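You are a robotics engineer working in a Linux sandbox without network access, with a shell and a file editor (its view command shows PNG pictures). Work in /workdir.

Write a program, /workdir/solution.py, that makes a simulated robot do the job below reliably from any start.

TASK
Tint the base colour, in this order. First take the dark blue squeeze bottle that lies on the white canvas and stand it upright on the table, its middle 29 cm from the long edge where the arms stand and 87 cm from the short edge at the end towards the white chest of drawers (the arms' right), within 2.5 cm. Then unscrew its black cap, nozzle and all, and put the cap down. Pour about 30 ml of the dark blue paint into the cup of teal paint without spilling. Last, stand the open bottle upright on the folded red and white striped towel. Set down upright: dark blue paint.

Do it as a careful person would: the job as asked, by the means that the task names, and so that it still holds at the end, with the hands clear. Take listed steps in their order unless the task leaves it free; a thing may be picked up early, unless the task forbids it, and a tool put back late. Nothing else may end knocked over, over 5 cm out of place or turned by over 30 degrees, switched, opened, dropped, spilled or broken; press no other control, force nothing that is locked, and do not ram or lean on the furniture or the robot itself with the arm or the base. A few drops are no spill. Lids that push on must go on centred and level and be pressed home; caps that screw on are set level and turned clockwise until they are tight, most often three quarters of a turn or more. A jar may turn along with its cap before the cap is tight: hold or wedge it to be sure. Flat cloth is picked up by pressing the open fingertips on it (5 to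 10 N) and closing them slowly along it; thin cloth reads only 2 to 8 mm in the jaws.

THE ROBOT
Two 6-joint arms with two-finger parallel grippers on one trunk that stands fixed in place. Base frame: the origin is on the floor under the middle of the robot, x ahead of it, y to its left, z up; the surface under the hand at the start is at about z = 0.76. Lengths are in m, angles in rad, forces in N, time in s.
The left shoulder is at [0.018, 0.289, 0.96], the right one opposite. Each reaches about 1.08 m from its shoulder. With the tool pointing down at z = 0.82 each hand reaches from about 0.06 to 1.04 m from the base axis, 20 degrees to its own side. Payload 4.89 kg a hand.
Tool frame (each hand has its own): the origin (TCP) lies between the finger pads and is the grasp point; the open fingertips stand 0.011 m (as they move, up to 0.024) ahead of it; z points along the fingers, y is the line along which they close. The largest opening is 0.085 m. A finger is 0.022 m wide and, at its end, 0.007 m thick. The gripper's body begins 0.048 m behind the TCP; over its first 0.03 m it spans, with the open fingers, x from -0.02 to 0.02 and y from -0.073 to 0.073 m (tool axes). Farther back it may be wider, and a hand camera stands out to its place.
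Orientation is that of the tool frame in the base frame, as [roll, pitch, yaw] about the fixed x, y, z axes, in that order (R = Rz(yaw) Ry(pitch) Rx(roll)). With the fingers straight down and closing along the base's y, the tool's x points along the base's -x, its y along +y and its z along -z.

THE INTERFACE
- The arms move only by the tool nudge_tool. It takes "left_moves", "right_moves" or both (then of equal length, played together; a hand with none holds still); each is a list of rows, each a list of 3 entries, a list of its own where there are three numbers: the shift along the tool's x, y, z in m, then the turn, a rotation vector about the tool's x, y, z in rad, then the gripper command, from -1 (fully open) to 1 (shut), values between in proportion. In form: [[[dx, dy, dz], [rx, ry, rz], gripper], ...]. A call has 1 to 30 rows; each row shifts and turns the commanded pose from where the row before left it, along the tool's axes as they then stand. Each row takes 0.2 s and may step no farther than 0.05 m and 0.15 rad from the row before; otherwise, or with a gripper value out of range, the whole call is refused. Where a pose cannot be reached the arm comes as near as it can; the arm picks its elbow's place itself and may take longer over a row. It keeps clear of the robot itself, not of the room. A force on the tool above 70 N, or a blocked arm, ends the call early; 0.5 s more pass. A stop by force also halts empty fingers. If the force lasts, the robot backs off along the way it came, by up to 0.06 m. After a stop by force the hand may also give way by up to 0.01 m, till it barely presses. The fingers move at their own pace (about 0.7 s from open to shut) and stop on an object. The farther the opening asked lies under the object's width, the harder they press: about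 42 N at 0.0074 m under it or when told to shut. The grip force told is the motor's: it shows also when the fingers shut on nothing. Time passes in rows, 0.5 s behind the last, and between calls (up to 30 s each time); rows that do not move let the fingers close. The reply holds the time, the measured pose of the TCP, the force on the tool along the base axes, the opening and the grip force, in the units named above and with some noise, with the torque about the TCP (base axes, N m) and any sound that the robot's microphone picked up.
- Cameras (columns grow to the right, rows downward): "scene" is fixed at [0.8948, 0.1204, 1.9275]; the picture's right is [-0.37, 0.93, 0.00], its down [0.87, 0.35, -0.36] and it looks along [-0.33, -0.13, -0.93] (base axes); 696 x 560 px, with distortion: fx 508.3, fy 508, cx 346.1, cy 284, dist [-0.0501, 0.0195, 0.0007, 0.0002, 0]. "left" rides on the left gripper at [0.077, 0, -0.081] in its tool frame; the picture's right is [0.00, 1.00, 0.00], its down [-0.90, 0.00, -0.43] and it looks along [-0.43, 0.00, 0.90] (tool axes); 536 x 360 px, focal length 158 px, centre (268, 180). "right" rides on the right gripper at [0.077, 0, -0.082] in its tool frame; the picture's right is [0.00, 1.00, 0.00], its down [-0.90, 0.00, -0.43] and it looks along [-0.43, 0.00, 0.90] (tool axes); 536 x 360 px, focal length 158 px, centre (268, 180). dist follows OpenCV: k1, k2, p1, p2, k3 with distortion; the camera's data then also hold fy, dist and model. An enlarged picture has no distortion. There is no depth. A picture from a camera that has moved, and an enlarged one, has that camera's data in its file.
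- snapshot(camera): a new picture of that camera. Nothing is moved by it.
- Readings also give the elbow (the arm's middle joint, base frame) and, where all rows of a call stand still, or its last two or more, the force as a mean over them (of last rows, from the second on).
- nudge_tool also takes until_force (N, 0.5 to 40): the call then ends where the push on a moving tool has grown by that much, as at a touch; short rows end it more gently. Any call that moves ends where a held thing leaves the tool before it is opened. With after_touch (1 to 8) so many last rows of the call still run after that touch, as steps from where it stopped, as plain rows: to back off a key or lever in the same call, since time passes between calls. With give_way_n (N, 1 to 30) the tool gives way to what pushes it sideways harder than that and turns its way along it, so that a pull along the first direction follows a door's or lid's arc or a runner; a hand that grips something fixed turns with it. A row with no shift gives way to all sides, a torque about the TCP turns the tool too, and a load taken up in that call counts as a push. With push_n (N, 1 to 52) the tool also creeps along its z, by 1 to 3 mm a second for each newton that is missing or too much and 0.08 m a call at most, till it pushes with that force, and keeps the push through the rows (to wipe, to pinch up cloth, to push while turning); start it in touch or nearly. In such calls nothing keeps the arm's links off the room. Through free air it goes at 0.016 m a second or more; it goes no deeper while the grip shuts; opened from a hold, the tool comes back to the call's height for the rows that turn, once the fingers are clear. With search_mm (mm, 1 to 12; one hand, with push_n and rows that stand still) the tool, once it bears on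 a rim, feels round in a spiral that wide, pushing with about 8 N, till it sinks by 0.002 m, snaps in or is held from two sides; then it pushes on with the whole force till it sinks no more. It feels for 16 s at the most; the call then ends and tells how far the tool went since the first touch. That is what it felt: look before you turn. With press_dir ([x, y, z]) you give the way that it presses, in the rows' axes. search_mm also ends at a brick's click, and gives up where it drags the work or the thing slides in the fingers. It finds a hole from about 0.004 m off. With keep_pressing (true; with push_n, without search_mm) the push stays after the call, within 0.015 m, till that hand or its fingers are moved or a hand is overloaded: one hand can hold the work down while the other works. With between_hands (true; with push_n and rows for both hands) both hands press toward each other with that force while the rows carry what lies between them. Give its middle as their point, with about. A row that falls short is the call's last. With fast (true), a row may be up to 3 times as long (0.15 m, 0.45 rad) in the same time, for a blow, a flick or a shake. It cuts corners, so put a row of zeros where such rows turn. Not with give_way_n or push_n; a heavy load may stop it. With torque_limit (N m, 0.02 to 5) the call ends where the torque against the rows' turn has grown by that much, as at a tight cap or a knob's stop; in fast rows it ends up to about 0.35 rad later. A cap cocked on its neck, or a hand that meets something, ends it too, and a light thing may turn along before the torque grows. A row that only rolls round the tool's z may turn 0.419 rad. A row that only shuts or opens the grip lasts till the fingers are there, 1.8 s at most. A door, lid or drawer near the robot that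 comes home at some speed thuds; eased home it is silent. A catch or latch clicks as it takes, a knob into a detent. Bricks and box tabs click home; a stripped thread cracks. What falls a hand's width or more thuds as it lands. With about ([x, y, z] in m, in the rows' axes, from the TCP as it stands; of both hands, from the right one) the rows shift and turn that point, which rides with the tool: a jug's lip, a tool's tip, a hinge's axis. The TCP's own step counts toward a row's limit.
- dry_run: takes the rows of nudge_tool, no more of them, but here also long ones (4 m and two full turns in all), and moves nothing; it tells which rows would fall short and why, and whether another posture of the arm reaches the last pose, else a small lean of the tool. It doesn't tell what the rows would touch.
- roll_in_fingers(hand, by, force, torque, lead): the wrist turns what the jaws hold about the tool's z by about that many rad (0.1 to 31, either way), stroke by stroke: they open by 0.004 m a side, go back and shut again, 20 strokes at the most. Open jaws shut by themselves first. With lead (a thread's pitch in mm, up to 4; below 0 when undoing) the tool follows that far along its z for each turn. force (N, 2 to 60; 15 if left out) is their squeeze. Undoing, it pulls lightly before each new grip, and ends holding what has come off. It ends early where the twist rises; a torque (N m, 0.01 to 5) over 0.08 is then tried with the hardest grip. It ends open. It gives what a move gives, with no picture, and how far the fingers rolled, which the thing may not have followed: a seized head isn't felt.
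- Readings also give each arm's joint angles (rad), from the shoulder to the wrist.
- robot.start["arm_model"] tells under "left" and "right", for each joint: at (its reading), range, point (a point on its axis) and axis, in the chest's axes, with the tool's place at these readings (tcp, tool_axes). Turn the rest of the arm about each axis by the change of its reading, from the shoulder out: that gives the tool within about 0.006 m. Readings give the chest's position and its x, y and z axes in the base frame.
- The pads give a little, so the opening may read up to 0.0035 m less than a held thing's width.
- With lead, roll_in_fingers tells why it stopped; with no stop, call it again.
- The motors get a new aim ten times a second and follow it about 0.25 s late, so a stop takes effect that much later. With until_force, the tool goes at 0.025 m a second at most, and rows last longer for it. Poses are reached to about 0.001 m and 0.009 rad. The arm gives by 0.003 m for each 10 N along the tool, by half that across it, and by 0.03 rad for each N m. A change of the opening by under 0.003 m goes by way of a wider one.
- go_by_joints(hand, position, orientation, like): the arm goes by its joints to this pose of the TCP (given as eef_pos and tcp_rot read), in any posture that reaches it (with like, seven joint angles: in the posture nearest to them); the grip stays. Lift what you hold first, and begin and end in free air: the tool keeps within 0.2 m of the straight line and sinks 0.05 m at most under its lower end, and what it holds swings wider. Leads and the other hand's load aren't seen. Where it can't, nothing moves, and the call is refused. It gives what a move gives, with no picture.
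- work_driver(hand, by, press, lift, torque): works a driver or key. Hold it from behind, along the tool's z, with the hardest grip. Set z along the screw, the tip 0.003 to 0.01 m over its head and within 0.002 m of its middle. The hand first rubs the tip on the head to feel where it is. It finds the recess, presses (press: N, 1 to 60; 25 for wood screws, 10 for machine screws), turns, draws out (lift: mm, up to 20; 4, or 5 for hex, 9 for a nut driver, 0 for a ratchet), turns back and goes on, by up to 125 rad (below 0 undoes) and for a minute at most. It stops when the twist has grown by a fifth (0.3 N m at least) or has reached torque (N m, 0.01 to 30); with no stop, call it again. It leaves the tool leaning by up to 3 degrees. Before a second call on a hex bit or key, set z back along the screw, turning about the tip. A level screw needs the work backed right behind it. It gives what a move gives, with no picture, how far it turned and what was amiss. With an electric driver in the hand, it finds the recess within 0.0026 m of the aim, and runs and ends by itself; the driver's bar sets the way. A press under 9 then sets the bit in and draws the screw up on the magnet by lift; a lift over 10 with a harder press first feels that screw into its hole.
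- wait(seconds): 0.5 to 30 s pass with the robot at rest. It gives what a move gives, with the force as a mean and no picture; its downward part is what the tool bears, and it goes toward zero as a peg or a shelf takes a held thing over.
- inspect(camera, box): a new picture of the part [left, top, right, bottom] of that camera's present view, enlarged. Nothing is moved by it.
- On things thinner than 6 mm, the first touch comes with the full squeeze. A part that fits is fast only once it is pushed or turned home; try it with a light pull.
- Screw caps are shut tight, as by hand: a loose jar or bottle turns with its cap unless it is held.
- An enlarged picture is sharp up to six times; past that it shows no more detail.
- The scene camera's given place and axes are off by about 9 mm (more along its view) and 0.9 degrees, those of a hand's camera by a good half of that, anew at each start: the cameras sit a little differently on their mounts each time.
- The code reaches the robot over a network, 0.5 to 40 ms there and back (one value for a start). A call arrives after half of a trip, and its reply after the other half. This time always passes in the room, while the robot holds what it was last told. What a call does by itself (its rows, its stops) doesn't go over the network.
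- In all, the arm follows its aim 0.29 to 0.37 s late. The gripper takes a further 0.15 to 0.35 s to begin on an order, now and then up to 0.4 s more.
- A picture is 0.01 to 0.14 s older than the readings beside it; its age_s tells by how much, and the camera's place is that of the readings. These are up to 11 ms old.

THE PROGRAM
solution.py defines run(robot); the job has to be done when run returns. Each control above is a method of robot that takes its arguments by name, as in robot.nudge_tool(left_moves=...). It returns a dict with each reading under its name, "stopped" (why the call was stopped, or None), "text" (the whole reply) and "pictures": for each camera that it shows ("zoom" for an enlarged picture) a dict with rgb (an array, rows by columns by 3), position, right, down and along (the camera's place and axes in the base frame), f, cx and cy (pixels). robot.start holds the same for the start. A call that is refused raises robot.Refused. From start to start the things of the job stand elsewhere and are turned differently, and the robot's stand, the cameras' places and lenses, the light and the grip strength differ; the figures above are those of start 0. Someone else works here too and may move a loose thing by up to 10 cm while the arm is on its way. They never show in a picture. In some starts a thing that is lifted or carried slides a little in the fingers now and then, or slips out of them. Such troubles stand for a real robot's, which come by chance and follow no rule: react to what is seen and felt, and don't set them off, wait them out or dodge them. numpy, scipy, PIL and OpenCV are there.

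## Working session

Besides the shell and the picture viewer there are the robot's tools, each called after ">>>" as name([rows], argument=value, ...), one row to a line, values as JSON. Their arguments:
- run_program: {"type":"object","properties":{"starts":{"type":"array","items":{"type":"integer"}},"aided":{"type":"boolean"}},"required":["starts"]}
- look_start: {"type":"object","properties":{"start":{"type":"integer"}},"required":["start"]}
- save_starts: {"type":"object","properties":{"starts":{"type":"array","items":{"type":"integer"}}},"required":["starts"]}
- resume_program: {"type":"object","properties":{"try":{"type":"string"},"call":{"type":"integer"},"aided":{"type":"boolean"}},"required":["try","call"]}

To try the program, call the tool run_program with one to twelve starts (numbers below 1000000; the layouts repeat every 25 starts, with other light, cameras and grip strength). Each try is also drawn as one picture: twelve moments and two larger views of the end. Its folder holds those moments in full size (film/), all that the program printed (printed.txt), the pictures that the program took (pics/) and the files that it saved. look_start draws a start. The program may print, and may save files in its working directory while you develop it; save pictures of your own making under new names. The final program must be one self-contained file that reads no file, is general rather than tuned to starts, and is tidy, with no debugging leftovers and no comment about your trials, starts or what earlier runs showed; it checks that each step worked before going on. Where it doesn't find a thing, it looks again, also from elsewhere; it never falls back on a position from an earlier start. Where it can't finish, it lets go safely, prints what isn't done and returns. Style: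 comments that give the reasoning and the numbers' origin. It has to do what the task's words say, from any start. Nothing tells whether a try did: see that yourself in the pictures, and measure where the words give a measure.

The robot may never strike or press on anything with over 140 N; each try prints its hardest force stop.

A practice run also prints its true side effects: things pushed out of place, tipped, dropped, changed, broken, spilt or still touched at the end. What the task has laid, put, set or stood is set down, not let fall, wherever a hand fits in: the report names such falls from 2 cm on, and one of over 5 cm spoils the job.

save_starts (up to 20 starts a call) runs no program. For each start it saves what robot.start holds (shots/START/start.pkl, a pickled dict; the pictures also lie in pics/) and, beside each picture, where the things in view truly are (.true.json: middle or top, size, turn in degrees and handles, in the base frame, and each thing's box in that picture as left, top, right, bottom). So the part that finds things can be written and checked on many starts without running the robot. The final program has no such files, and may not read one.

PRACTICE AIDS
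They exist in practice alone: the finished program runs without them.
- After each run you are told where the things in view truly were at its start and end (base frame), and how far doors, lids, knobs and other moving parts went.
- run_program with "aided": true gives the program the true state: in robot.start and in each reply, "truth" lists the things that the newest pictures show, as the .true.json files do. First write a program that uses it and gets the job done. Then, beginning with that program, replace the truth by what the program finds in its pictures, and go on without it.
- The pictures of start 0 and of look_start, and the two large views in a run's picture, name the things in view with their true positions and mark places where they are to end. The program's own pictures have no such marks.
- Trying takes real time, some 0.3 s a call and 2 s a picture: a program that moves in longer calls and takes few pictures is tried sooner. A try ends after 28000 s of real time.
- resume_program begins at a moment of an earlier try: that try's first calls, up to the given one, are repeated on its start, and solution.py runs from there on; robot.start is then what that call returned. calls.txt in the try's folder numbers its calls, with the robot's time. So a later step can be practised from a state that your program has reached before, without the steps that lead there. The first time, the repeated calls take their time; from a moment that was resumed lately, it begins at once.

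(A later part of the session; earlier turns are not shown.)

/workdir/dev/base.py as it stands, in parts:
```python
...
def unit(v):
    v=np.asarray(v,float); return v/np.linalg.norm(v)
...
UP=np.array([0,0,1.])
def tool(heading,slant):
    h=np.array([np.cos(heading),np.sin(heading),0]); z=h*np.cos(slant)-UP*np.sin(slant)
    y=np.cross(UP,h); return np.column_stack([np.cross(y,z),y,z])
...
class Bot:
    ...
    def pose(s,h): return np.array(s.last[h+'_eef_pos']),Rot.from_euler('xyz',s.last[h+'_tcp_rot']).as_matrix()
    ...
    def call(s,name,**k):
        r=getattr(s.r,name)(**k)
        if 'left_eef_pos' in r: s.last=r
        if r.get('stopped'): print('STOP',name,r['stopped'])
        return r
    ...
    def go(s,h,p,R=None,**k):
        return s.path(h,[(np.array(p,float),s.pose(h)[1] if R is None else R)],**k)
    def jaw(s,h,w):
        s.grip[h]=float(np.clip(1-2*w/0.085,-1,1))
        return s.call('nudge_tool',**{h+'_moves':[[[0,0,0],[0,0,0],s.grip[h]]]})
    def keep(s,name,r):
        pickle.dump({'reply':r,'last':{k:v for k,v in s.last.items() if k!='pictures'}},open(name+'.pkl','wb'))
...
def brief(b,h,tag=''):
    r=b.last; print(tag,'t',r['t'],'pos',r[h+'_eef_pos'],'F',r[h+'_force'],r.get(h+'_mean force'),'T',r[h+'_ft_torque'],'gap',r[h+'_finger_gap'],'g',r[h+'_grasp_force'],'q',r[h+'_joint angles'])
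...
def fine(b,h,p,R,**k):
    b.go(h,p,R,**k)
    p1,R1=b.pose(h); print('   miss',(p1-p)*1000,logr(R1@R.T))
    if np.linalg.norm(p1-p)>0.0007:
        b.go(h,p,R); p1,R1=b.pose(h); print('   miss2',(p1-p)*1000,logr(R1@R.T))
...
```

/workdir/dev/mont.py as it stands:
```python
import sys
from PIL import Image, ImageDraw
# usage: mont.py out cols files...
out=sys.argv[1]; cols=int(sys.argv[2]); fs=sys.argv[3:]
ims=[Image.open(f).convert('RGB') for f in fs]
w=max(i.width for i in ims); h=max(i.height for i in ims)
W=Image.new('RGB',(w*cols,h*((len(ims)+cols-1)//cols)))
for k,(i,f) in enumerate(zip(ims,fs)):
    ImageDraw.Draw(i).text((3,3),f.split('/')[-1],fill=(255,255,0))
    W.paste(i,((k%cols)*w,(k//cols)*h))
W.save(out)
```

>>> run_program(starts=[0], aided=true)

```text
start 0: the program ran to its end; ended at 38 s after 33 calls; force stops 0; side effects: none; picture: runs/005_start0/film.png
truly, at the start (base frame, m): dark blue paint bottle middle [0.926, -0.041, 0.87], turned -92.0 degrees; table middle top [0.755, 0.05, 0.76], turned -90.0 degrees; paint cup middle [0.553, -0.346, 0.816], turned -87.0 degrees; folded tea towel middle [0.65, 0.181, 0.768], turned -136.0 degrees
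truly, at the end (base frame, m): dark blue paint bottle middle [0.715, 0.001, 0.821], turned -19.0 degrees; table middle top [0.755, 0.05, 0.76], turned -90.0 degrees; paint cup middle [0.553, -0.346, 0.816], turned -87.0 degrees; folded tea towel middle [0.65, 0.181, 0.768], turned -136.0 degrees; dark blue paint bottle cap middle [0.715, 0.001, 0.878], turned -19.0 degrees; dark blue paint bottle nozzle middle [0.715, 0.001, 0.896], turned to 0.0 degrees (shut 0.0, open 180.0); green paint bottle middle [0.923, 0.009, 0.87], turned -91.0 degrees; cream paint bottle middle [0.924, 0.053, 0.87], turned -91.0 degrees; gold paint bottle middle [0.923, 0.097, 0.87], turned -91.0 degrees; teal paint bottle middle [0.924, 0.142, 0.87], turned -91.0 degrees; green paint bottle cap middle [0.98, 0.008, 0.87], turned -91.0 degrees; cream paint bottle cap middle [0.981, 0.052, 0.87], turned -91.0 degrees; gold paint bottle cap middle [0.98, 0.096, 0.87], turned -91.0 degrees; green paint bottle nozzle middle [0.998, 0.007, 0.87], turned to 0.0 degrees (shut 0.0, open 180.0); teal paint bottle cap middle [0.981, 0.141, 0.87], turned -91.0 degrees; canvas middle [1.0, 0.05, 0.83], turned -90.0 degrees
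truly, parts that move: dark blue paint bottle nozzle turns from 0 (shut) to 180 (open) degrees: 0 at the start, 0 to 0 on the way, 0 at the end; green paint bottle nozzle turns from 0 (shut) to 180 (open) degrees: 0 at the start, 0 to 0 on the way, 0 at the end; cream paint bottle nozzle turns from 0 (shut) to 180 (open) degrees: 0 at the start, 0 to 0 on the way, 0 at the end; gold paint bottle nozzle turns from 0 (shut) to 180 (open) degrees: -0 at the start, -0 to -0 on the way, 0 at the end
top_z': [0.76, 0.882]}
    {'name': 'paint cup', 'centre': [0.553, -0.346, 0.816], 'size': [0.09, 0.09, 0.112], 'yaw': -87.0, 'tilt': 0, 'foot_top_z': [0.76, 0.872]}
    {'name': 'dark blue paint bottle cap', 'centre': [0.715, 0.001, 0.878], 'size': [0.024, 0.023, 0.014], 'yaw': -19.0, 'tilt': 0, 'foot_top_z': [0.871, 0.885]}
    {'name': 'green paint bottle', 'centre': [0.923, 0.009, 0.87], 'size': [0.044, 0.043, 0.122], 'yaw': -91.0, 'tilt': 90, 'foot_top_z': [0.848, 0.892]}
open t 34.3 pos [0.7159, -0.0044, 0.8149] F [-0.8, 1.3, -1.0] [0.04, 0.06, 0.09] T [0.0, -0.01, 0.01] gap 0.0656 g 0.1 q [0.122, 0.881, 0.0, 1.445, 2.246, 0.614, -1.669]
    {'name': 'dark blue paint bottle', 'centre': [0.715, 0.001, 0.821], 'size': [0.044, 0.043, 0.122], 'yaw': -19.0, 'tilt': 0, 'foot_top_z': [0.76, 0.882]}
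    {'name': 'paint cup', 'centre': [0.553, -0.346, 0.816], 'size': [0.09, 0.09, 0.112], 'yaw': -87.0, 'tilt': 0, 'foot_top_z': [0.76, 0.872]}
    {'name': 'dark blue paint bottle cap', 'centre': [0.715, 0.001, 0.878], 'size': [0.024, 0.023, 0.014], 'yaw': -19.0, 'tilt': 0, 'foot_top_z': [0.871, 0.885]}
    {'name': 'green paint bottle', 'centre': [0.923, 0.009, 0.87], 'size': [0.044, 0.043, 0.122], 'yaw': -91.0, 'tilt': 90, 'foot_top_z': [0.848, 0.892]}
    {'name': 'dark blue paint bottle', 'centre': [0.715, 0.001, 0.821], 'size': [0.044, 0.043, 0.122], 'yaw': -19.0, 'tilt': 0, 'foot_top_z': [0.76, 0.882]}
    {'name': 'paint cup', 'centre': [0.553, -0.346, 0.816], 'size': [0.09, 0.09, 0.112], 'yaw': -87.0, 'tilt': 0, 'foot_top_z': [0.76, 0.872]}
    {'name': 'dark blue paint bottle cap', 'centre': [0.715, 0.001, 0.878], 'size': [0.024, 0.023, 0.014], 'yaw': -19.0, 'tilt': 0, 'foot_top_z': [0.871, 0.885]}
    {'name': 'green paint bottle', 'centre': [0.923, 0.009, 0.87], 'size': [0.044, 0.043, 0.122], 'yaw': -91.0, 'tilt': 90, 'foot_top_z': [0.848, 0.892]}
    {'name': 'dark blue paint bottle', 'centre': [0.715, 0.001, 0.821], 'size': [0.044, 0.043, 0.122], 'yaw': -19.0, 'tilt': 0, 'foot_top_z': [0.76, 0.882]}
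    {'name': 'paint cup', 'centre': [0.553, -0.346, 0.816], 'size': [0.09, 0.09, 0.112], 'yaw': -87.0, 'tilt': 0, 'foot_top_z': [0.76, 0.872]}
    {'name': 'dark blue paint bottle cap', 'centre': [0.715, 0.001, 0.878], 'size': [0.024, 0.023, 0.014], 'yaw': -19.0, 'tilt': 0, 'foot_top_z': [0.871, 0.885]}
    {'name': 'green paint bottle', 'centre': [0.923, 0.009, 0.87], 'size': [0.044, 0.043, 0.122], 'yaw': -91.0, 'tilt': 90, 'foot_top_z': [0.848, 0.892]}
```

```bash
cd /workdir && grep -v -e "paint cup" -e "green" -e "bottle cap" runs/005_start0/printed.txt | sed -e "s/'name': 'dark blue paint bottle', //; s/'size': [^]]*], //" | cut -c1-210; ls runs/005_start0/pics/*.png | xargs -n1 basename | tr '\n' ' '; tail -4 runs/005_start0/calls.txt
```

```text
[[-0.9997  0.0227  0.0131]
 [ 0.0262  0.8657  0.4998]
 [-0.      0.5    -0.866 ]]
   miss [-1.0225 -0.727   0.0481] [-0.002   0.0021 -0.0004]
   miss2 [ 0.2775 -0.127  -0.1519] [-0.      0.     -0.0034]
pre t 3.6 pos [0.8933, -0.0783, 0.9348] F [0.7, -0.2, -0.7] None T [0.03, -0.01, 0.02] gap 0.0512 g 0.0 q [0.103, 1.009, 0.0, 0.689, 1.775, 1.052, 0.152]
   miss [ 1.054   0.8799 -0.0109] [-0.0001 -0.002  -0.0004]
   miss2 [ 0.654  -0.3201 -0.0109] [ 0.0019 -0.0051 -0.0014]
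pre t 5.4 pos [0.9142, -0.0585, 0.9003] F [0.9, -1.0, 1.4] None T [-0.01, -0.03, -0.04] gap 0.0512 g 0.1 q [0.124, 1.126, 0.0, 0.553, 1.77, 1.052, 0.173]
in t 7.0 pos [0.9132, -0.049, 0.8837] F [1.6, -0.5, 0.3] None T [-0.02, 0.01, 0.02] gap 0.0512 g 0.1 q [0.134, 1.15, 0.0, 0.545, 1.784, 1.056, 0.185]
shut t 9.1 pos [0.913, -0.0493, 0.8835] F [-0.8, -0.9, 1.5] [-0.28, -0.14, 1.18] T [-0.01, -0.05, -0.02] gap 0.0433 g 41.1 q [0.134, 1.15, 0.0, 0.546, 1.784, 1.056, 0.182]
    {'centre': [0.925, -0.041, 0.869], 'yaw': -92.0, 'tilt': 90, 'foot_top_z': [0.847, 0.891]}
up t 14.0 pos [0.9092, -0.0577, 0.9119] F [0.2, -0.4, -2.7] [0.06, 0.09, -1.57] T [-0.01, 0.05, 0.01] gap 0.0433 g 40.8 q [0.126, 1.108, 0.0, 0.553, 1.744, 1.054, 0.171]
    {'centre': [0.922, -0.05, 0.897], 'yaw': -92.0, 'tilt': 90, 'foot_top_z': [0.876, 0.919]}
above t 18.0 pos [0.6398, -0.0504, 0.8078] F [-0.3, 0.0, -0.8] None T [-0.05, -0.04, -0.02] gap 0.0433 g 40.8 q [0.368, 0.675, 0.0, 1.56, 2.234, 1.562, -0.684]
STOP nudge_tool stopped in row 7 (right hand): the force on the tool changed by as much as was asked; the commanded pose now lies on the row's line, as far along as the tool got
t: 19.9
left_eef_pos: [0.4489, 0.1537, 1.2108]
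left_tcp_rot: [3.141, 0.0, -3.141]
left_force: [-1.1, 0.0, 0.5]
left_ft_torque: [0.0, 0.0, -0.01]
left_finger_gap: 0.0848
left_grasp_force: 0.0
left_joint angles: [0.312, -0.08, 0.0, 1.475, 1.393, 1.571, 0.312]
left_elbow: [0.0223, 0.4204, 1.382]
right_eef_pos: [0.6396, -0.0519, 0.7989]
right_tcp_rot: [3.141, -0.002, -2.098]
right_force: [0.2, -0.4, -1.2]
right_ft_torque: [-0.03, 0.03, -0.03]
right_finger_gap: 0.0433
right_grasp_force: 40.9
right_joint angles: [0.37, 0.688, 0.0, 1.566, 2.251, 1.573, -0.674]
right_elbow: [0.3065, -0.3162, 1.2903]
right joints allow a turn about the tool's z of: [3.665, -2.269]
chest position: [0.0002, 0.0001, 0.9599]
chest axes: [[1.0, 0.0, -0.0001], [0.0, 1.0, 0.0], [0.0001, 0.0, 1.0]]
stopped in row 7 (right hand): the force on the tool changed by as much as was asked; the commanded pose now lies on the row's line, as far along as the tool got
    {'centre': [0.646, -0.041, 0.782], 'yaw': -31.0, 'tilt': 90, 'foot_top_z': [0.752, 0.812]}
open t 21.3 pos [0.6396, -0.0519, 0.799] F [0.3, -0.2, 0.0] [-0.25, 0.06, -0.14] T [-0.01, -0.01, 0.0] gap 0.0515 g 0.1 q [0.37, 0.688, 0.0, 1.566, 2.251, 1.573, -0.674]
    {'centre': [0.647, -0.042, 0.782], 'yaw': -30.0, 'tilt': 90, 'foot_top_z': [0.753, 0.811]}
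   miss [-0.4075  0.0229 -0.3341] [ 0.0019 -0.0045  0.0015]
regrasp t 23.1 pos [0.6416, -0.0465, 0.7874] F [0.2, 0.2, 0.2] None T [-0.03, -0.01, 0.0] gap 0.0515 g 0.1 q [0.485, 1.0, 0.0, 0.97, 1.442, 1.883, -0.478]
    {'centre': [0.647, -0.042, 0.782], 'yaw': -30.0, 'tilt': 90, 'foot_top_z': [0.753, 0.811]}
shut t 24.9 pos [0.6416, -0.0467, 0.7873] F [0.1, 0.4, -0.1] [0.02, 0.03, 0.26] T [0.05, -0.04, 0.04] gap 0.0432 g 41.0 q [0.485, 1.0, 0.0, 0.97, 1.442, 1.883, -0.478]
    {'centre': [0.645, -0.041, 0.782], 'yaw': -30.0, 'tilt': 90, 'foot_top_z': [0.752, 0.812]}
upright t 30.3 pos [0.7159, -0.0054, 0.8634] F [-0.8, 0.2, -1.2] None T [-0.04, 0.04, 0.01] gap 0.0432 g 41.4 q [0.122, 0.805, 0.0, 1.445, 2.18, 0.613, -1.656]
    {'centre': [0.715, 0.0, 0.869], 'yaw': -19.0, 'tilt': 0, 'foot_top_z': [0.808, 0.93]}
STOP nudge_tool stopped in row 8 (right hand): the force on the tool changed by as much as was asked; the commanded pose now lies on the row's line, as far along as the tool got
down t 33.1 pos [0.7159, -0.0044, 0.8149] F [0.3, 0.2, 0.7] None T [0.04, -0.06, -0.01] gap 0.0432 g 41.6 q [0.122, 0.881, 0.0, 1.445, 2.246, 0.614, -1.669]
    {'centre': [0.715, 0.001, 0.821], 'yaw': -19.0, 'tilt': 0, 'foot_top_z': [0.76, 0.882]}
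open t 34.3 pos [0.7159, -0.0044, 0.8149] F [-0.8, 1.3, -1.0] [0.04, 0.06, 0.09] T [0.0, -0.01, 0.01] gap 0.0656 g 0.1 q [0.122, 0.881, 0.0, 1.445, 2.246, 0.614, -1.669]
    {'centre': [0.715, 0.001, 0.821], 'yaw': -19.0, 'tilt': 0, 'foot_top_z': [0.76, 0.882]}
    {'centre': [0.715, 0.001, 0.821], 'yaw': -19.0, 'tilt': 0, 'foot_top_z': [0.76, 0.882]}
    {'centre': [0.715, 0.001, 0.821], 'yaw': -19.0, 'tilt': 0, 'foot_top_z': [0.76, 0.882]}
000_left.png 000_right.png 000_scene.png 006_right.png 008_zoom.png 010_right.png 014_right.png 019_right.png 021_right.png 024_right.png 026_right.png 030_right.png 033_right.png 035_right.png 038_left.png 039_zoom.png 30 34.3 s snapshot
31 37.8 s nudge_tool
32 37.8 s snapshot
33 37.8 s inspect
```

View /workdir/runs/005_start0/film.png

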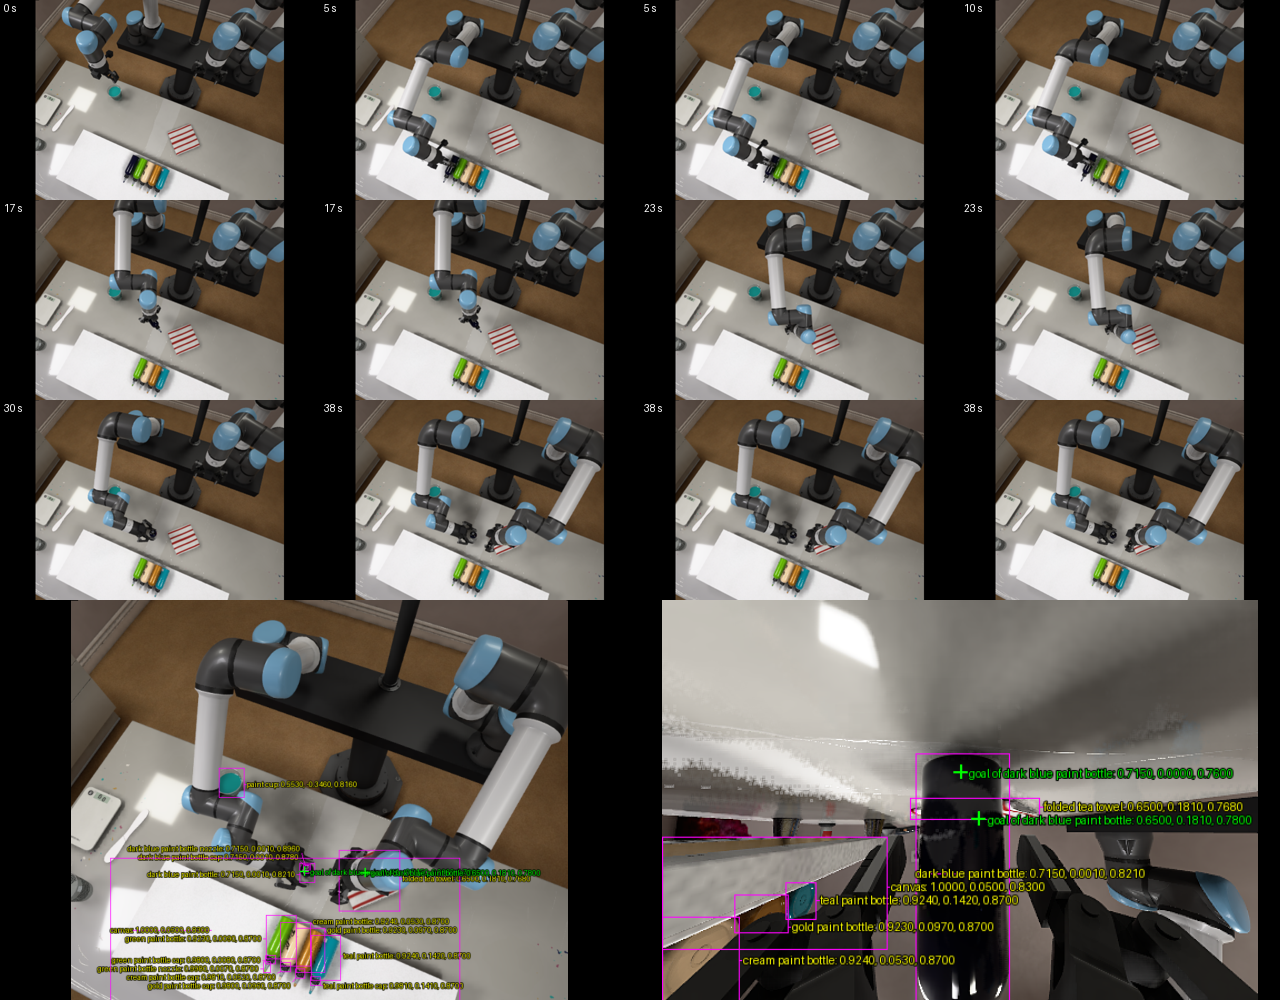

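```bash
cd /workdir/runs/005_start0/pics; python3 /workdir/dev/mont.py /workdir/dev/v.png 3 006_right.png 008_zoom.png 014_right.png 021_right.png 026_right.png 030_right.png 035_right.png 038_left.png 039_zoom.png
```

```text
(no output)
```

View /workdir/dev/v.png

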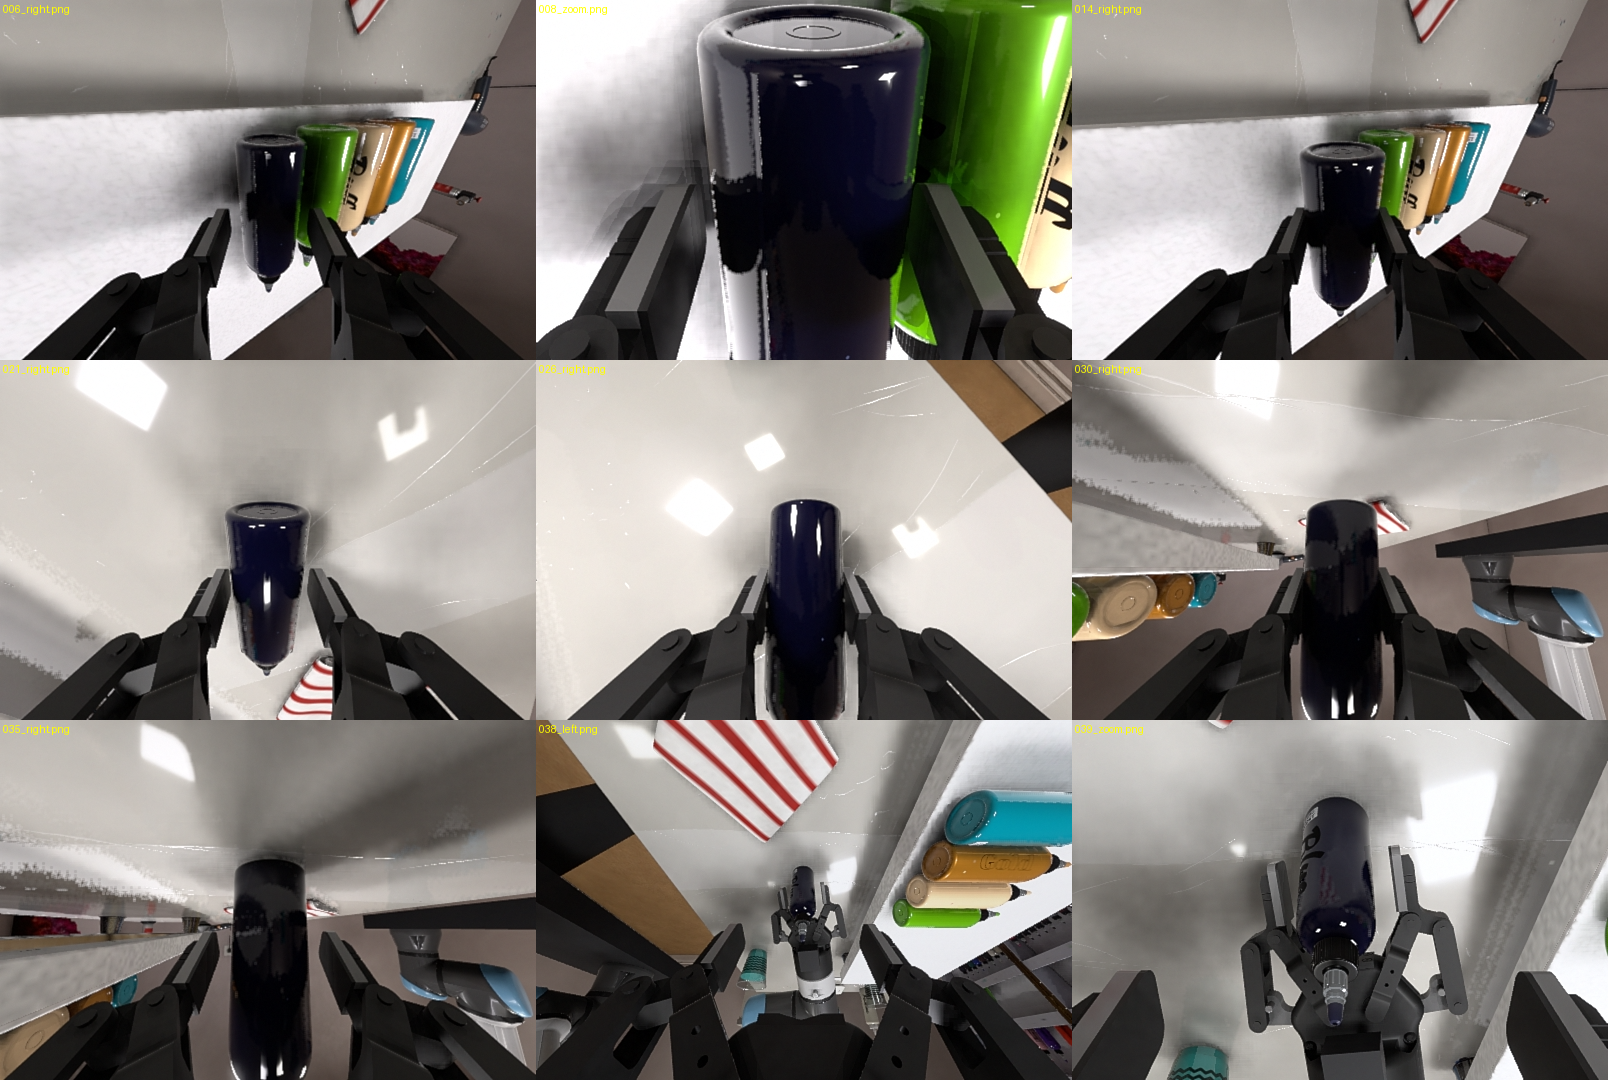

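```bash
cd /workdir && cat >> dev/base.py <<'E'
import sys
def tolog():
    sys.stdout=open('log.txt','w',buffering=1)
def show(r,names=('dark blue paint bottle','dark blue paint bottle cap')):
    for t in r.get('truth',[]):
        if t['name'] in names: print('   ',t['name'][-6:],{k:v for k,v in t.items() if k not in('name','size')})
CAM=np.array([0.077,0,-0.081])
def aim(eye,target,hd=None):
    # tool pose that puts the camera at eye looking at target, camera below the tool
    d=unit(np.array(target)-eye); hd=np.arctan2(d[1],d[0]) if hd is None else hd
    R=tool(hd,np.arcsin(-d[2])+np.radians(25.5)); return np.array(eye)-R@CAM,R
E
cat > dev/e3.py <<'E'
def run(robot):
    tolog(); b=Bot(robot); D=np.radians
    b.go('right',[0.6,-0.15,1.12],tool(0,D(90)))
    p,R=aim(np.array([0.6,0.17,1.2]),[0.6,-0.15,1.2]); b.go('left',p,R); brief(b,'left')
    for w in (0.085,0.044,0.024):
        b.jaw('right',w)
        if w==0.085: b.keep('side',b.call('inspect',camera='left',box=[168,90,368,230]))
    b.go('right',[0.6,-0.15,1.12],tool(D(-90),D(90)))
    for w in (0.024,0.044,0.085):
        b.jaw('right',w); b.keep('front%d'%(w*1000),b.call('inspect',camera='left',box=[193,120,343,220]))
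    b.go('right',[0.6,-0.15,1.12],tool(D(90),D(90)))
    b.keep('back',b.call('inspect',camera='left',box=[168,90,368,230]))
    b.keep('all',b.call('snapshot',camera='left'))
E
cat dev/base.py dev/e3.py > solution.py
```

```text
(no output)
```

>>> run_program(starts=[0])

```text
start 0: the program ran to its end; ended at 22 s after 16 calls; force stops 0; side effects: none; picture: runs/006_start0/film.png
truly, at the start (base frame, m): dark blue paint bottle middle [0.926, -0.041, 0.87], turned -92.0 degrees; table middle top [0.755, 0.05, 0.76], turned -90.0 degrees; paint cup middle [0.553, -0.346, 0.816], turned -87.0 degrees; folded tea towel middle [0.65, 0.181, 0.768], turned -136.0 degrees
truly, at the end (base frame, m): dark blue paint bottle middle [0.926, -0.041, 0.87], turned -92.0 degrees; table middle top [0.755, 0.05, 0.76], turned -90.0 degrees; paint cup middle [0.553, -0.346, 0.816], turned -87.0 degrees; folded tea towel middle [0.65, 0.181, 0.768], turned -136.0 degrees; green paint bottle middle [0.923, 0.009, 0.87], turned -91.0 degrees; cream paint bottle middle [0.924, 0.053, 0.87], turned -91.0 degrees
```

```bash
cd /workdir && cat > dev/g1.py <<'E'
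exec(open('dev/base.py').read())
def proj(p,X):
    d=np.asarray(X)-p['position']; z=d@p['along']; return np.stack([p['cx']+p['f']*(d@p['right'])/z,p['cy']+p['f']*(d@p['down'])/z],-1)
out=[]
for n,ax in (('side',0),('front24',1),('front85',1),('back',1)):
    d=pickle.load(open(f'runs/006_start0/{n}.pkl','rb')); pic=d['reply']['pictures']['zoom']; L=d['last']
    p=np.array(L['right_eef_pos']); R=Rot.from_euler('xyz',L['right_tcp_rot']).as_matrix()
    u,v=np.meshgrid(np.arange(-0.11,0.11,0.0004),np.arange(-0.2,0.04,0.0004))
    X=p+u[...,None]*R[:,ax]+v[...,None]*R[:,2]
    m=proj(pic,X).astype(np.float32); im=cv2.remap(pic['rgb'],m[...,0],m[...,1],cv2.INTER_LINEAR)
    im=(255*(im/255.)**0.55).astype(np.uint8)
    for k in range(-10,11,2):
        x=int((k*0.01+0.11)/0.0004); cv2.line(im,(x,0),(x,8 if k else 600),(255,255,0),1); cv2.putText(im,str(k),(x-5,20),0,0.4,(255,255,0))
    for k in range(-20,4,2):
        y=int((k*0.01+0.2)/0.0004); im[y,::6]=(0,255,255); cv2.putText(im,str(k),(2,y),0,0.4,(255,255,0))
    out.append(im)
cv2.imwrite('dev/v.png',np.vstack([np.hstack(out[:2]),np.hstack(out[2:])])[...,::-1])
E
python3 dev/g1.py
```

```text
(no output)
```

View /workdir/dev/v.png

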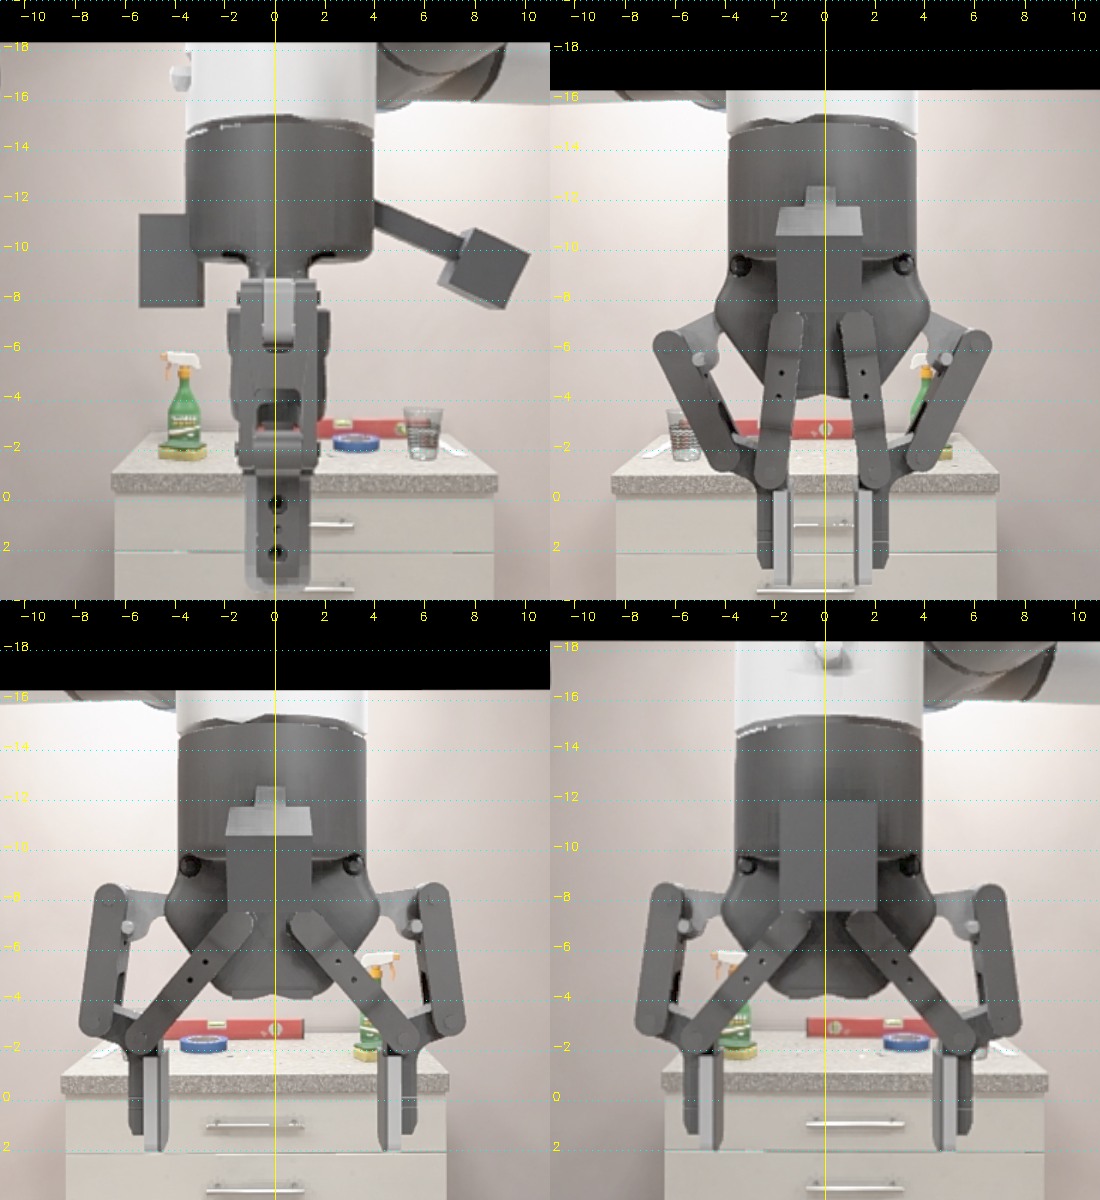

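```bash
cd /workdir && cat > dev/e4.py <<'E'
def run(robot):
    tolog(); b=Bot(robot) if 'left_eef_pos' in robot.start else None
    if b is None:
        r=robot.wait(seconds=0.5); robot.start.update(r); b=Bot(robot)
    D=np.radians; h='right'
    R4=tool(D(100),D(30)); G=np.array([0.715,0.001,0.76+0.049]); p4=G-0.007*R4[:,2]
    fine(b,h,p4,R4); b.jaw(h,0); brief(b,h,'hold')
    L='left'; RL=tool(D(-80),D(90)); b.grip[L]=1-2*0.036/0.085
    b.go(L,[0.715,0.02,0.97],RL)
    fine(b,L,[0.715,0.001,0.945],RL); b.call('snapshot',camera='left')
    b.go(L,[0.715,0.001,0.897],RL,step=0.005,until_force=5); brief(b,L,'on cap'); show(b.call('snapshot',camera='left'))
    b.jaw(L,0); brief(b,L,'shut'); brief(b,h)
    for i in range(8):
        r=b.call('nudge_tool',left_moves=[[[0,0,0],[0,0,-0.05],1.0]]*4); brief(b,L,'turn'); brief(b,h); show(b.call('snapshot',camera='left') if i in(0,3,7) else {})
    r=b.call('roll_in_fingers',hand='left',by=-8,force=30,lead=-3); print(r['text']); show(b.call('snapshot',camera='left'))
E
cat dev/base.py dev/e4.py > solution.py
```

```text
(no output)
```

>>> resume_program(try="runs/005_start0", call=31, aided=true)

```text
start 0: the program ran to its end; ended at 82 s after 22 calls; force stops 0; side effects: navy bottle is still touched; navy bottle/cap is still touched; picture: runs/007_start0/film.png
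truly, at the start (base frame, m): dark blue paint bottle middle [0.926, -0.041, 0.87], turned -92.0 degrees; table middle top [0.755, 0.05, 0.76], turned -90.0 degrees; paint cup middle [0.553, -0.346, 0.816], turned -87.0 degrees; folded tea towel middle [0.65, 0.181, 0.768], turned -136.0 degrees
truly, at the end (base frame, m): dark blue paint bottle middle [0.715, 0.001, 0.821], turned -19.0 degrees; table middle top [0.755, 0.05, 0.76], turned -90.0 degrees; paint cup middle [0.553, -0.346, 0.816], turned -87.0 degrees; folded tea towel middle [0.65, 0.181, 0.768], turned -136.0 degrees; dark blue paint bottle nozzle middle [0.715, 0.001, 0.903], turned to 0.0 degrees (shut 0.0, open 180.0); dark blue paint bottle cap middle [0.715, 0.001, 0.885], turned 12.0 degrees; green paint bottle middle [0.923, 0.009, 0.87], turned -91.0 degrees; cream paint bottle middle [0.924, 0.053, 0.87], turned -91.0 degrees; gold paint bottle middle [0.923, 0.097, 0.87], turned -91.0 degrees; teal paint bottle middle [0.924, 0.142, 0.87], turned -91.0 degrees; green paint bottle cap middle [0.98, 0.008, 0.87], turned -91.0 degrees; cream paint bottle cap middle [0.981, 0.052, 0.87], turned -91.0 degrees; green paint bottle nozzle middle [0.998, 0.007, 0.87], turned to 0.0 degrees (shut 0.0, open 180.0); gold paint bottle cap middle [0.98, 0.096, 0.87], turned -91.0 degrees; canvas middle [1.0, 0.05, 0.83], turned -90.0 degrees; cream paint bottle nozzle middle [0.999, 0.052, 0.87], turned to 0.0 degrees (shut 0.0, open 180.0)
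truly, parts that move: dark blue paint bottle nozzle turns from 0 (shut) to 180 (open) degrees: 0 at the start, 0 to 0 on the way, 0 at the end; green paint bottle nozzle turns from 0 (shut) to 180 (open) degrees: 0 at the start, 0 to 0 on the way, 0 at the end; cream paint bottle nozzle turns from 0 (shut) to 180 (open) degrees: 0 at the start, 0 to 0 on the way, 0 at the end; gold paint bottle nozzle turns from 0 (shut) to 180 (open) degrees: -0 at the start, -0 to -0 on the way, 0 at the end
```

```bash
cd /workdir && cut -c1-260 runs/007_start0/log.txt | grep -v -e "^right_" -e "^chest" -e elbow; cd runs/007_start0/pics; ls *.png | tr '\n' ' '; python3 /workdir/dev/mont.py /workdir/dev/v.png 3 $(ls *left.png | tail -6)
```

```text
   miss [ 0.0473 -0.1299  0.1   ] [-0.0028  0.0034 -0.0042]
hold t 40.5 pos [0.7162, -0.0053, 0.8124] F [-1.0, 1.3, -0.4] [-0.11, -0.26, 0.15] T [-0.01, -0.01, 0.0] gap 0.0432 g 41.1 q [0.106, 0.904, 0.0, 1.452, 2.239, 0.529, -1.7]
   miss [ 0.8 -0.1 -1.2] [0.0012 0.0049 0.0057]
   miss2 [-0.4 -0.2  0.6] [-0.0041 -0.0054 -0.0033]
on cap t 46.8 pos [0.7152, 0.001, 0.8966] F [-0.4, -1.0, 0.4] None T [0.02, 0.02, 0.0] gap 0.0362 g 0.1 q [0.394, 0.771, 0.0, 1.126, 1.89, 1.569, -1.005]
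    bottle {'centre': [0.715, 0.001, 0.821], 'yaw': -19.0, 'tilt': 0, 'foot_top_z': [0.76, 0.882]}
    le cap {'centre': [0.715, 0.001, 0.878], 'yaw': -19.0, 'tilt': 0, 'foot_top_z': [0.871, 0.885]}
shut t 48.2 pos [0.7152, 0.001, 0.8967] F [0.0, -0.3, 0.7] [-0.08, 0.09, 0.32] T [-0.03, 0.04, -0.03] gap 0.0234 g 41.6 q [0.394, 0.771, 0.0, 1.126, 1.89, 1.569, -1.005]
 t 48.2 pos [0.7162, -0.0052, 0.8124] F [0.8, 0.1, -0.4] [0.0, -0.06, -0.06] T [0.01, 0.01, -0.02] gap 0.0432 g 41.2 q [0.106, 0.904, 0.0, 1.452, 2.241, 0.529, -1.7]
turn t 49.6 pos [0.7149, 0.001, 0.8968] F [0.7, -0.4, -0.9] None T [-0.02, -0.04, -0.35] gap 0.0234 g 42.2 q [0.394, 0.77, 0.0, 1.127, 1.892, 1.567, -0.815]
 t 49.6 pos [0.716, -0.0052, 0.8124] F [-0.1, -0.4, 0.8] None T [0.01, -0.01, 0.37] gap 0.0432 g 41.3 q [0.106, 0.906, 0.0, 1.443, 2.218, 0.531, -1.717]
    bottle {'centre': [0.715, 0.001, 0.821], 'yaw': -19.0, 'tilt': 0, 'foot_top_z': [0.76, 0.882]}
    le cap {'centre': [0.715, 0.001, 0.878], 'yaw': -8.0, 'tilt': 0, 'foot_top_z': [0.871, 0.885]}
turn t 51.0 pos [0.7149, 0.0011, 0.8969] F [0.8, -0.1, -0.7] None T [-0.02, -0.02, -0.13] gap 0.0234 g 42.2 q [0.394, 0.77, 0.0, 1.129, 1.894, 1.567, -0.609]
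 t 51.0 pos [0.7161, -0.0052, 0.8124] F [0.5, 0.2, -0.3] None T [0.0, 0.02, 0.14] gap 0.0432 g 41.3 q [0.106, 0.906, 0.0, 1.449, 2.232, 0.529, -1.707]
turn t 52.6 pos [0.7149, 0.0009, 0.897] F [0.4, 0.2, -0.3] None T [-0.07, 0.0, -0.03] gap 0.0234 g 41.2 q [0.394, 0.77, 0.0, 1.127, 1.892, 1.569, -0.405]
 t 52.6 pos [0.7161, -0.0052, 0.8124] F [-0.7, -1.6, -0.7] None T [0.13, 0.0, 0.0] gap 0.0432 g 41.6 q [0.106, 0.904, 0.0, 1.452, 2.239, 0.529, -1.702]
turn t 54.0 pos [0.7149, 0.0009, 0.8971] F [0.4, -0.1, 0.8] None T [0.0, 0.01, -0.02] gap 0.0234 g 42.0 q [0.394, 0.768, 0.0, 1.129, 1.894, 1.566, -0.204]
 t 54.0 pos [0.7161, -0.0052, 0.8124] F [-0.1, 1.1, 0.3] None T [-0.03, 0.01, 0.01] gap 0.0432 g 41.6 q [0.106, 0.904, 0.0, 1.45, 2.239, 0.529, -1.702]
    bottle {'centre': [0.715, 0.001, 0.821], 'yaw': -19.0, 'tilt': 0, 'foot_top_z': [0.76, 0.882]}
    le cap {'centre': [0.715, 0.001, 0.878], 'yaw': 27.0, 'tilt': 0, 'foot_top_z': [0.871, 0.885]}
turn t 55.4 pos [0.7148, 0.001, 0.8973] F [0.0, 0.4, -0.1] None T [-0.15, -0.05, -0.04] gap 0.0234 g 41.6 q [0.396, 0.77, 0.0, 1.126, 1.888, 1.569, -0.002]
 t 55.4 pos [0.7161, -0.005, 0.8124] F [-0.7, 0.5, 0.9] None T [0.04, 0.04, 0.04] gap 0.0432 g 40.8 q [0.106, 0.906, 0.0, 1.45, 2.238, 0.527, -1.702]
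turn t 56.8 pos [0.7148, 0.0009, 0.8974] F [0.0, -0.6, 0.7] None T [-0.09, -0.07, -0.05] gap 0.0234 g 41.6 q [0.396, 0.77, 0.0, 1.127, 1.892, 1.567, 0.197]
 t 56.8 pos [0.7161, -0.0052, 0.8124] F [0.1, -0.2, 0.4] None T [0.08, 0.01, 0.05] gap 0.0432 g 41.5 q [0.106, 0.906, 0.0, 1.45, 2.238, 0.527, -1.702]
turn t 58.2 pos [0.7148, 0.0008, 0.8975] F [0.1, 0.9, 1.5] None T [-0.19, -0.09, -0.03] gap 0.0234 g 41.6 q [0.396, 0.77, 0.0, 1.126, 1.892, 1.569, 0.396]
 t 58.2 pos [0.7162, -0.0052, 0.8124] F [0.3, 0.5, 0.4] None T [0.07, -0.01, 0.02] gap 0.0432 g 41.8 q [0.106, 0.906, 0.0, 1.45, 2.238, 0.527, -1.703]
turn t 59.6 pos [0.7148, 0.0007, 0.8976] F [-0.2, 0.1, 0.5] None T [-0.19, -0.11, -0.06] gap 0.0234 g 41.8 q [0.396, 0.77, 0.0, 1.127, 1.892, 1.569, 0.592]
 t 59.6 pos [0.7162, -0.0052, 0.8124] F [0.6, -1.2, 1.0] None T [0.05, 0.05, 0.04] gap 0.0432 g 41.9 q [0.106, 0.906, 0.0, 1.45, 2.238, 0.527, -1.703]
    bottle {'centre': [0.715, 0.001, 0.821], 'yaw': -19.0, 'tilt': 0, 'foot_top_z': [0.76, 0.882]}
    le cap {'centre': [0.715, 0.001, 0.879], 'yaw': 72.0, 'tilt': 0, 'foot_top_z': [0.872, 0.886]}
STOP roll_in_fingers it has come off its thread and is still held
t: 81.7
left_eef_pos: [0.7153, 0.0003, 0.9045]
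left_tcp_rot: [3.14, 0.002, -0.852]
left_force: [0.5, -0.6, -0.1]
left_ft_torque: [0.01, -0.02, 0.0]
left_finger_gap: 0.0234
left_grasp_force: 41.5
left_joint angles: [0.396, 0.763, 0.0, 1.121, 1.881, 1.569, 2.686]
fingers rolled: -5.236
strokes: 3
stopped: it has come off its thread and is still held
    bottle {'centre': [0.715, 0.001, 0.821], 'yaw': -19.0, 'tilt': 0, 'foot_top_z': [0.76, 0.882]}
    le cap {'centre': [0.715, 0.001, 0.885], 'yaw': 12.0, 'tilt': 1, 'foot_top_z': [0.878, 0.892]}
045_left.png 047_left.png 051_left.png 055_left.png 061_left.png 064_left.png 
```

View /workdir/dev/v.png

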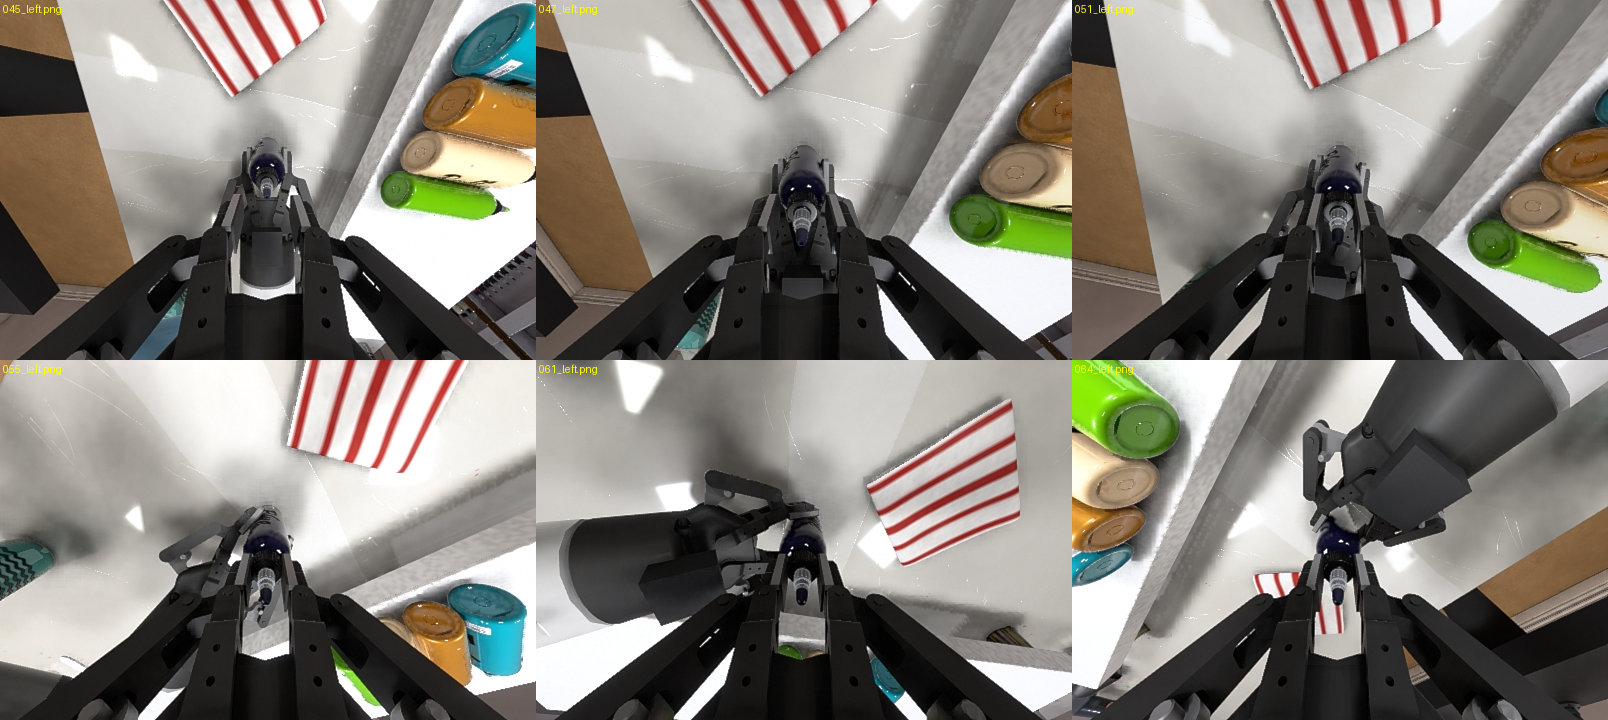

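```bash
cd /workdir && tail -2 runs/007_start0/calls.txt && cat >> dev/base.py <<'E'
def resume(robot):
    if 'left_eef_pos' not in robot.start or 'arm_model' not in robot.start:
        r=robot.wait(seconds=0.5); robot.start.update(r)
    return Bot(robot)
def pourpose(lip,hd,tilt,g=0.049):
    # tool pose with the bottle's lower lip at lip
    h=np.array([np.cos(hd),np.sin(hd),0]); ax=UP*np.cos(tilt)+h*np.sin(tilt); out=h*np.cos(tilt)-UP*np.sin(tilt)
    R=tool(hd,np.radians(30)+tilt); G=np.array(lip)-0.009*out-(0.122-g)*ax
    return G-0.007*R[:,2],R
E
cat > dev/e5.py <<'E'
def run(robot):
    tolog(); b=resume(robot); D=np.radians; h='right'; L='left'
    p,R=b.pose(L); b.go(L,p+[0,0,0.04],step=0.005); brief(b,L,'capup'); show(b.call('snapshot',camera='left'))
    b.call('inspect',camera='left',box=[218,130,318,230])
    b.go(L,[0.52,0.08,0.94],tool(D(0),D(90)),turn=0.14)
    b.go(L,[0.52,0.08,0.80]); b.go(L,[0.52,0.08,0.775],step=0.002,until_force=2.5); brief(b,L,'capdown')
    b.jaw(L,0.05); b.go(L,[0.52,0.08,0.9],step=0.02); show(b.call('snapshot',camera='left'))
    C=np.array([0.553,-0.346,0.872])
    p,R=aim(np.array([0.44,-0.16,0.93]),C-[0,0,0.02]); b.go(L,[0.45,0.0,1.0]); b.go(L,p,R); brief(b,L,'watch')
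    b.keep('w0',b.call('inspect',camera='left',box=[208,120,328,220]))
    p,R=b.pose(h); b.go(h,p+[0,0,0.14],step=0.01)
    hd=D(100); hv=np.array([np.cos(hd),np.sin(hd),0])
    p,R=pourpose(C-0.01*hv+[0,0,0.14],hd,0); b.go(h,p,R,step=0.02)
    p,R=pourpose(C-0.01*hv+[0,0,0.09],hd,D(30)); b.go(h,p,R,step=0.01,turn=0.05)
    b.call('wait',seconds=10); brief(b,h,'30')
    b.keep('w30',b.call('inspect',camera='left',box=[188,90,348,220]))
E
cat dev/base.py dev/e5.py > solution.py
```

```text
52 81.7 s roll_in_fingers
53 81.7 s snapshot
```

>>> resume_program(try="runs/007_start0", call=53, aided=true)

```text
start 0: the program ran to its end; ended at 121 s after 17 calls; force stops 0; side effects: navy bottle is still touched; picture: runs/008_start0/film.png
truly, at the start (base frame, m): dark blue paint bottle middle [0.926, -0.041, 0.87], turned -92.0 degrees; table middle top [0.755, 0.05, 0.76], turned -90.0 degrees; paint cup middle [0.553, -0.346, 0.816], turned -87.0 degrees; folded tea towel middle [0.65, 0.181, 0.768], turned -136.0 degrees
truly, at the end (base frame, m): dark blue paint bottle middle [0.561, -0.393, 0.914], turned -16.0 degrees; table middle top [0.755, 0.05, 0.76], turned -90.0 degrees; paint cup middle [0.557, -0.369, 0.823], turned -87.0 degrees; folded tea towel middle [0.65, 0.181, 0.768], turned -136.0 degrees; stand cup middle [0.887, -0.375, 0.786], turned -10.0 degrees; dark blue paint bottle nozzle middle [0.521, 0.081, 0.785], turned to 0.0 degrees (shut 0.0, open 180.0); dark blue paint bottle cap middle [0.521, 0.081, 0.767], turned -119.0 degrees; paint stirrer middle [0.83, -0.615, 0.762], turned -8.0 degrees
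truly, parts that move: dark blue paint bottle nozzle turns from 0 (shut) to 180 (open) degrees: 0 at the start, 0 to 0 on the way, 0 at the end; green paint bottle nozzle turns from 0 (shut) to 180 (open) degrees: 0 at the start, 0 to 0 on the way, 0 at the end; cream paint bottle nozzle turns from 0 (shut) to 180 (open) degrees: 0 at the start, 0 to 0 on the way, 0 at the end; gold paint bottle nozzle turns from 0 (shut) to 180 (open) degrees: 0 at the start, 0 to 0 on the way, 0 at the end
```

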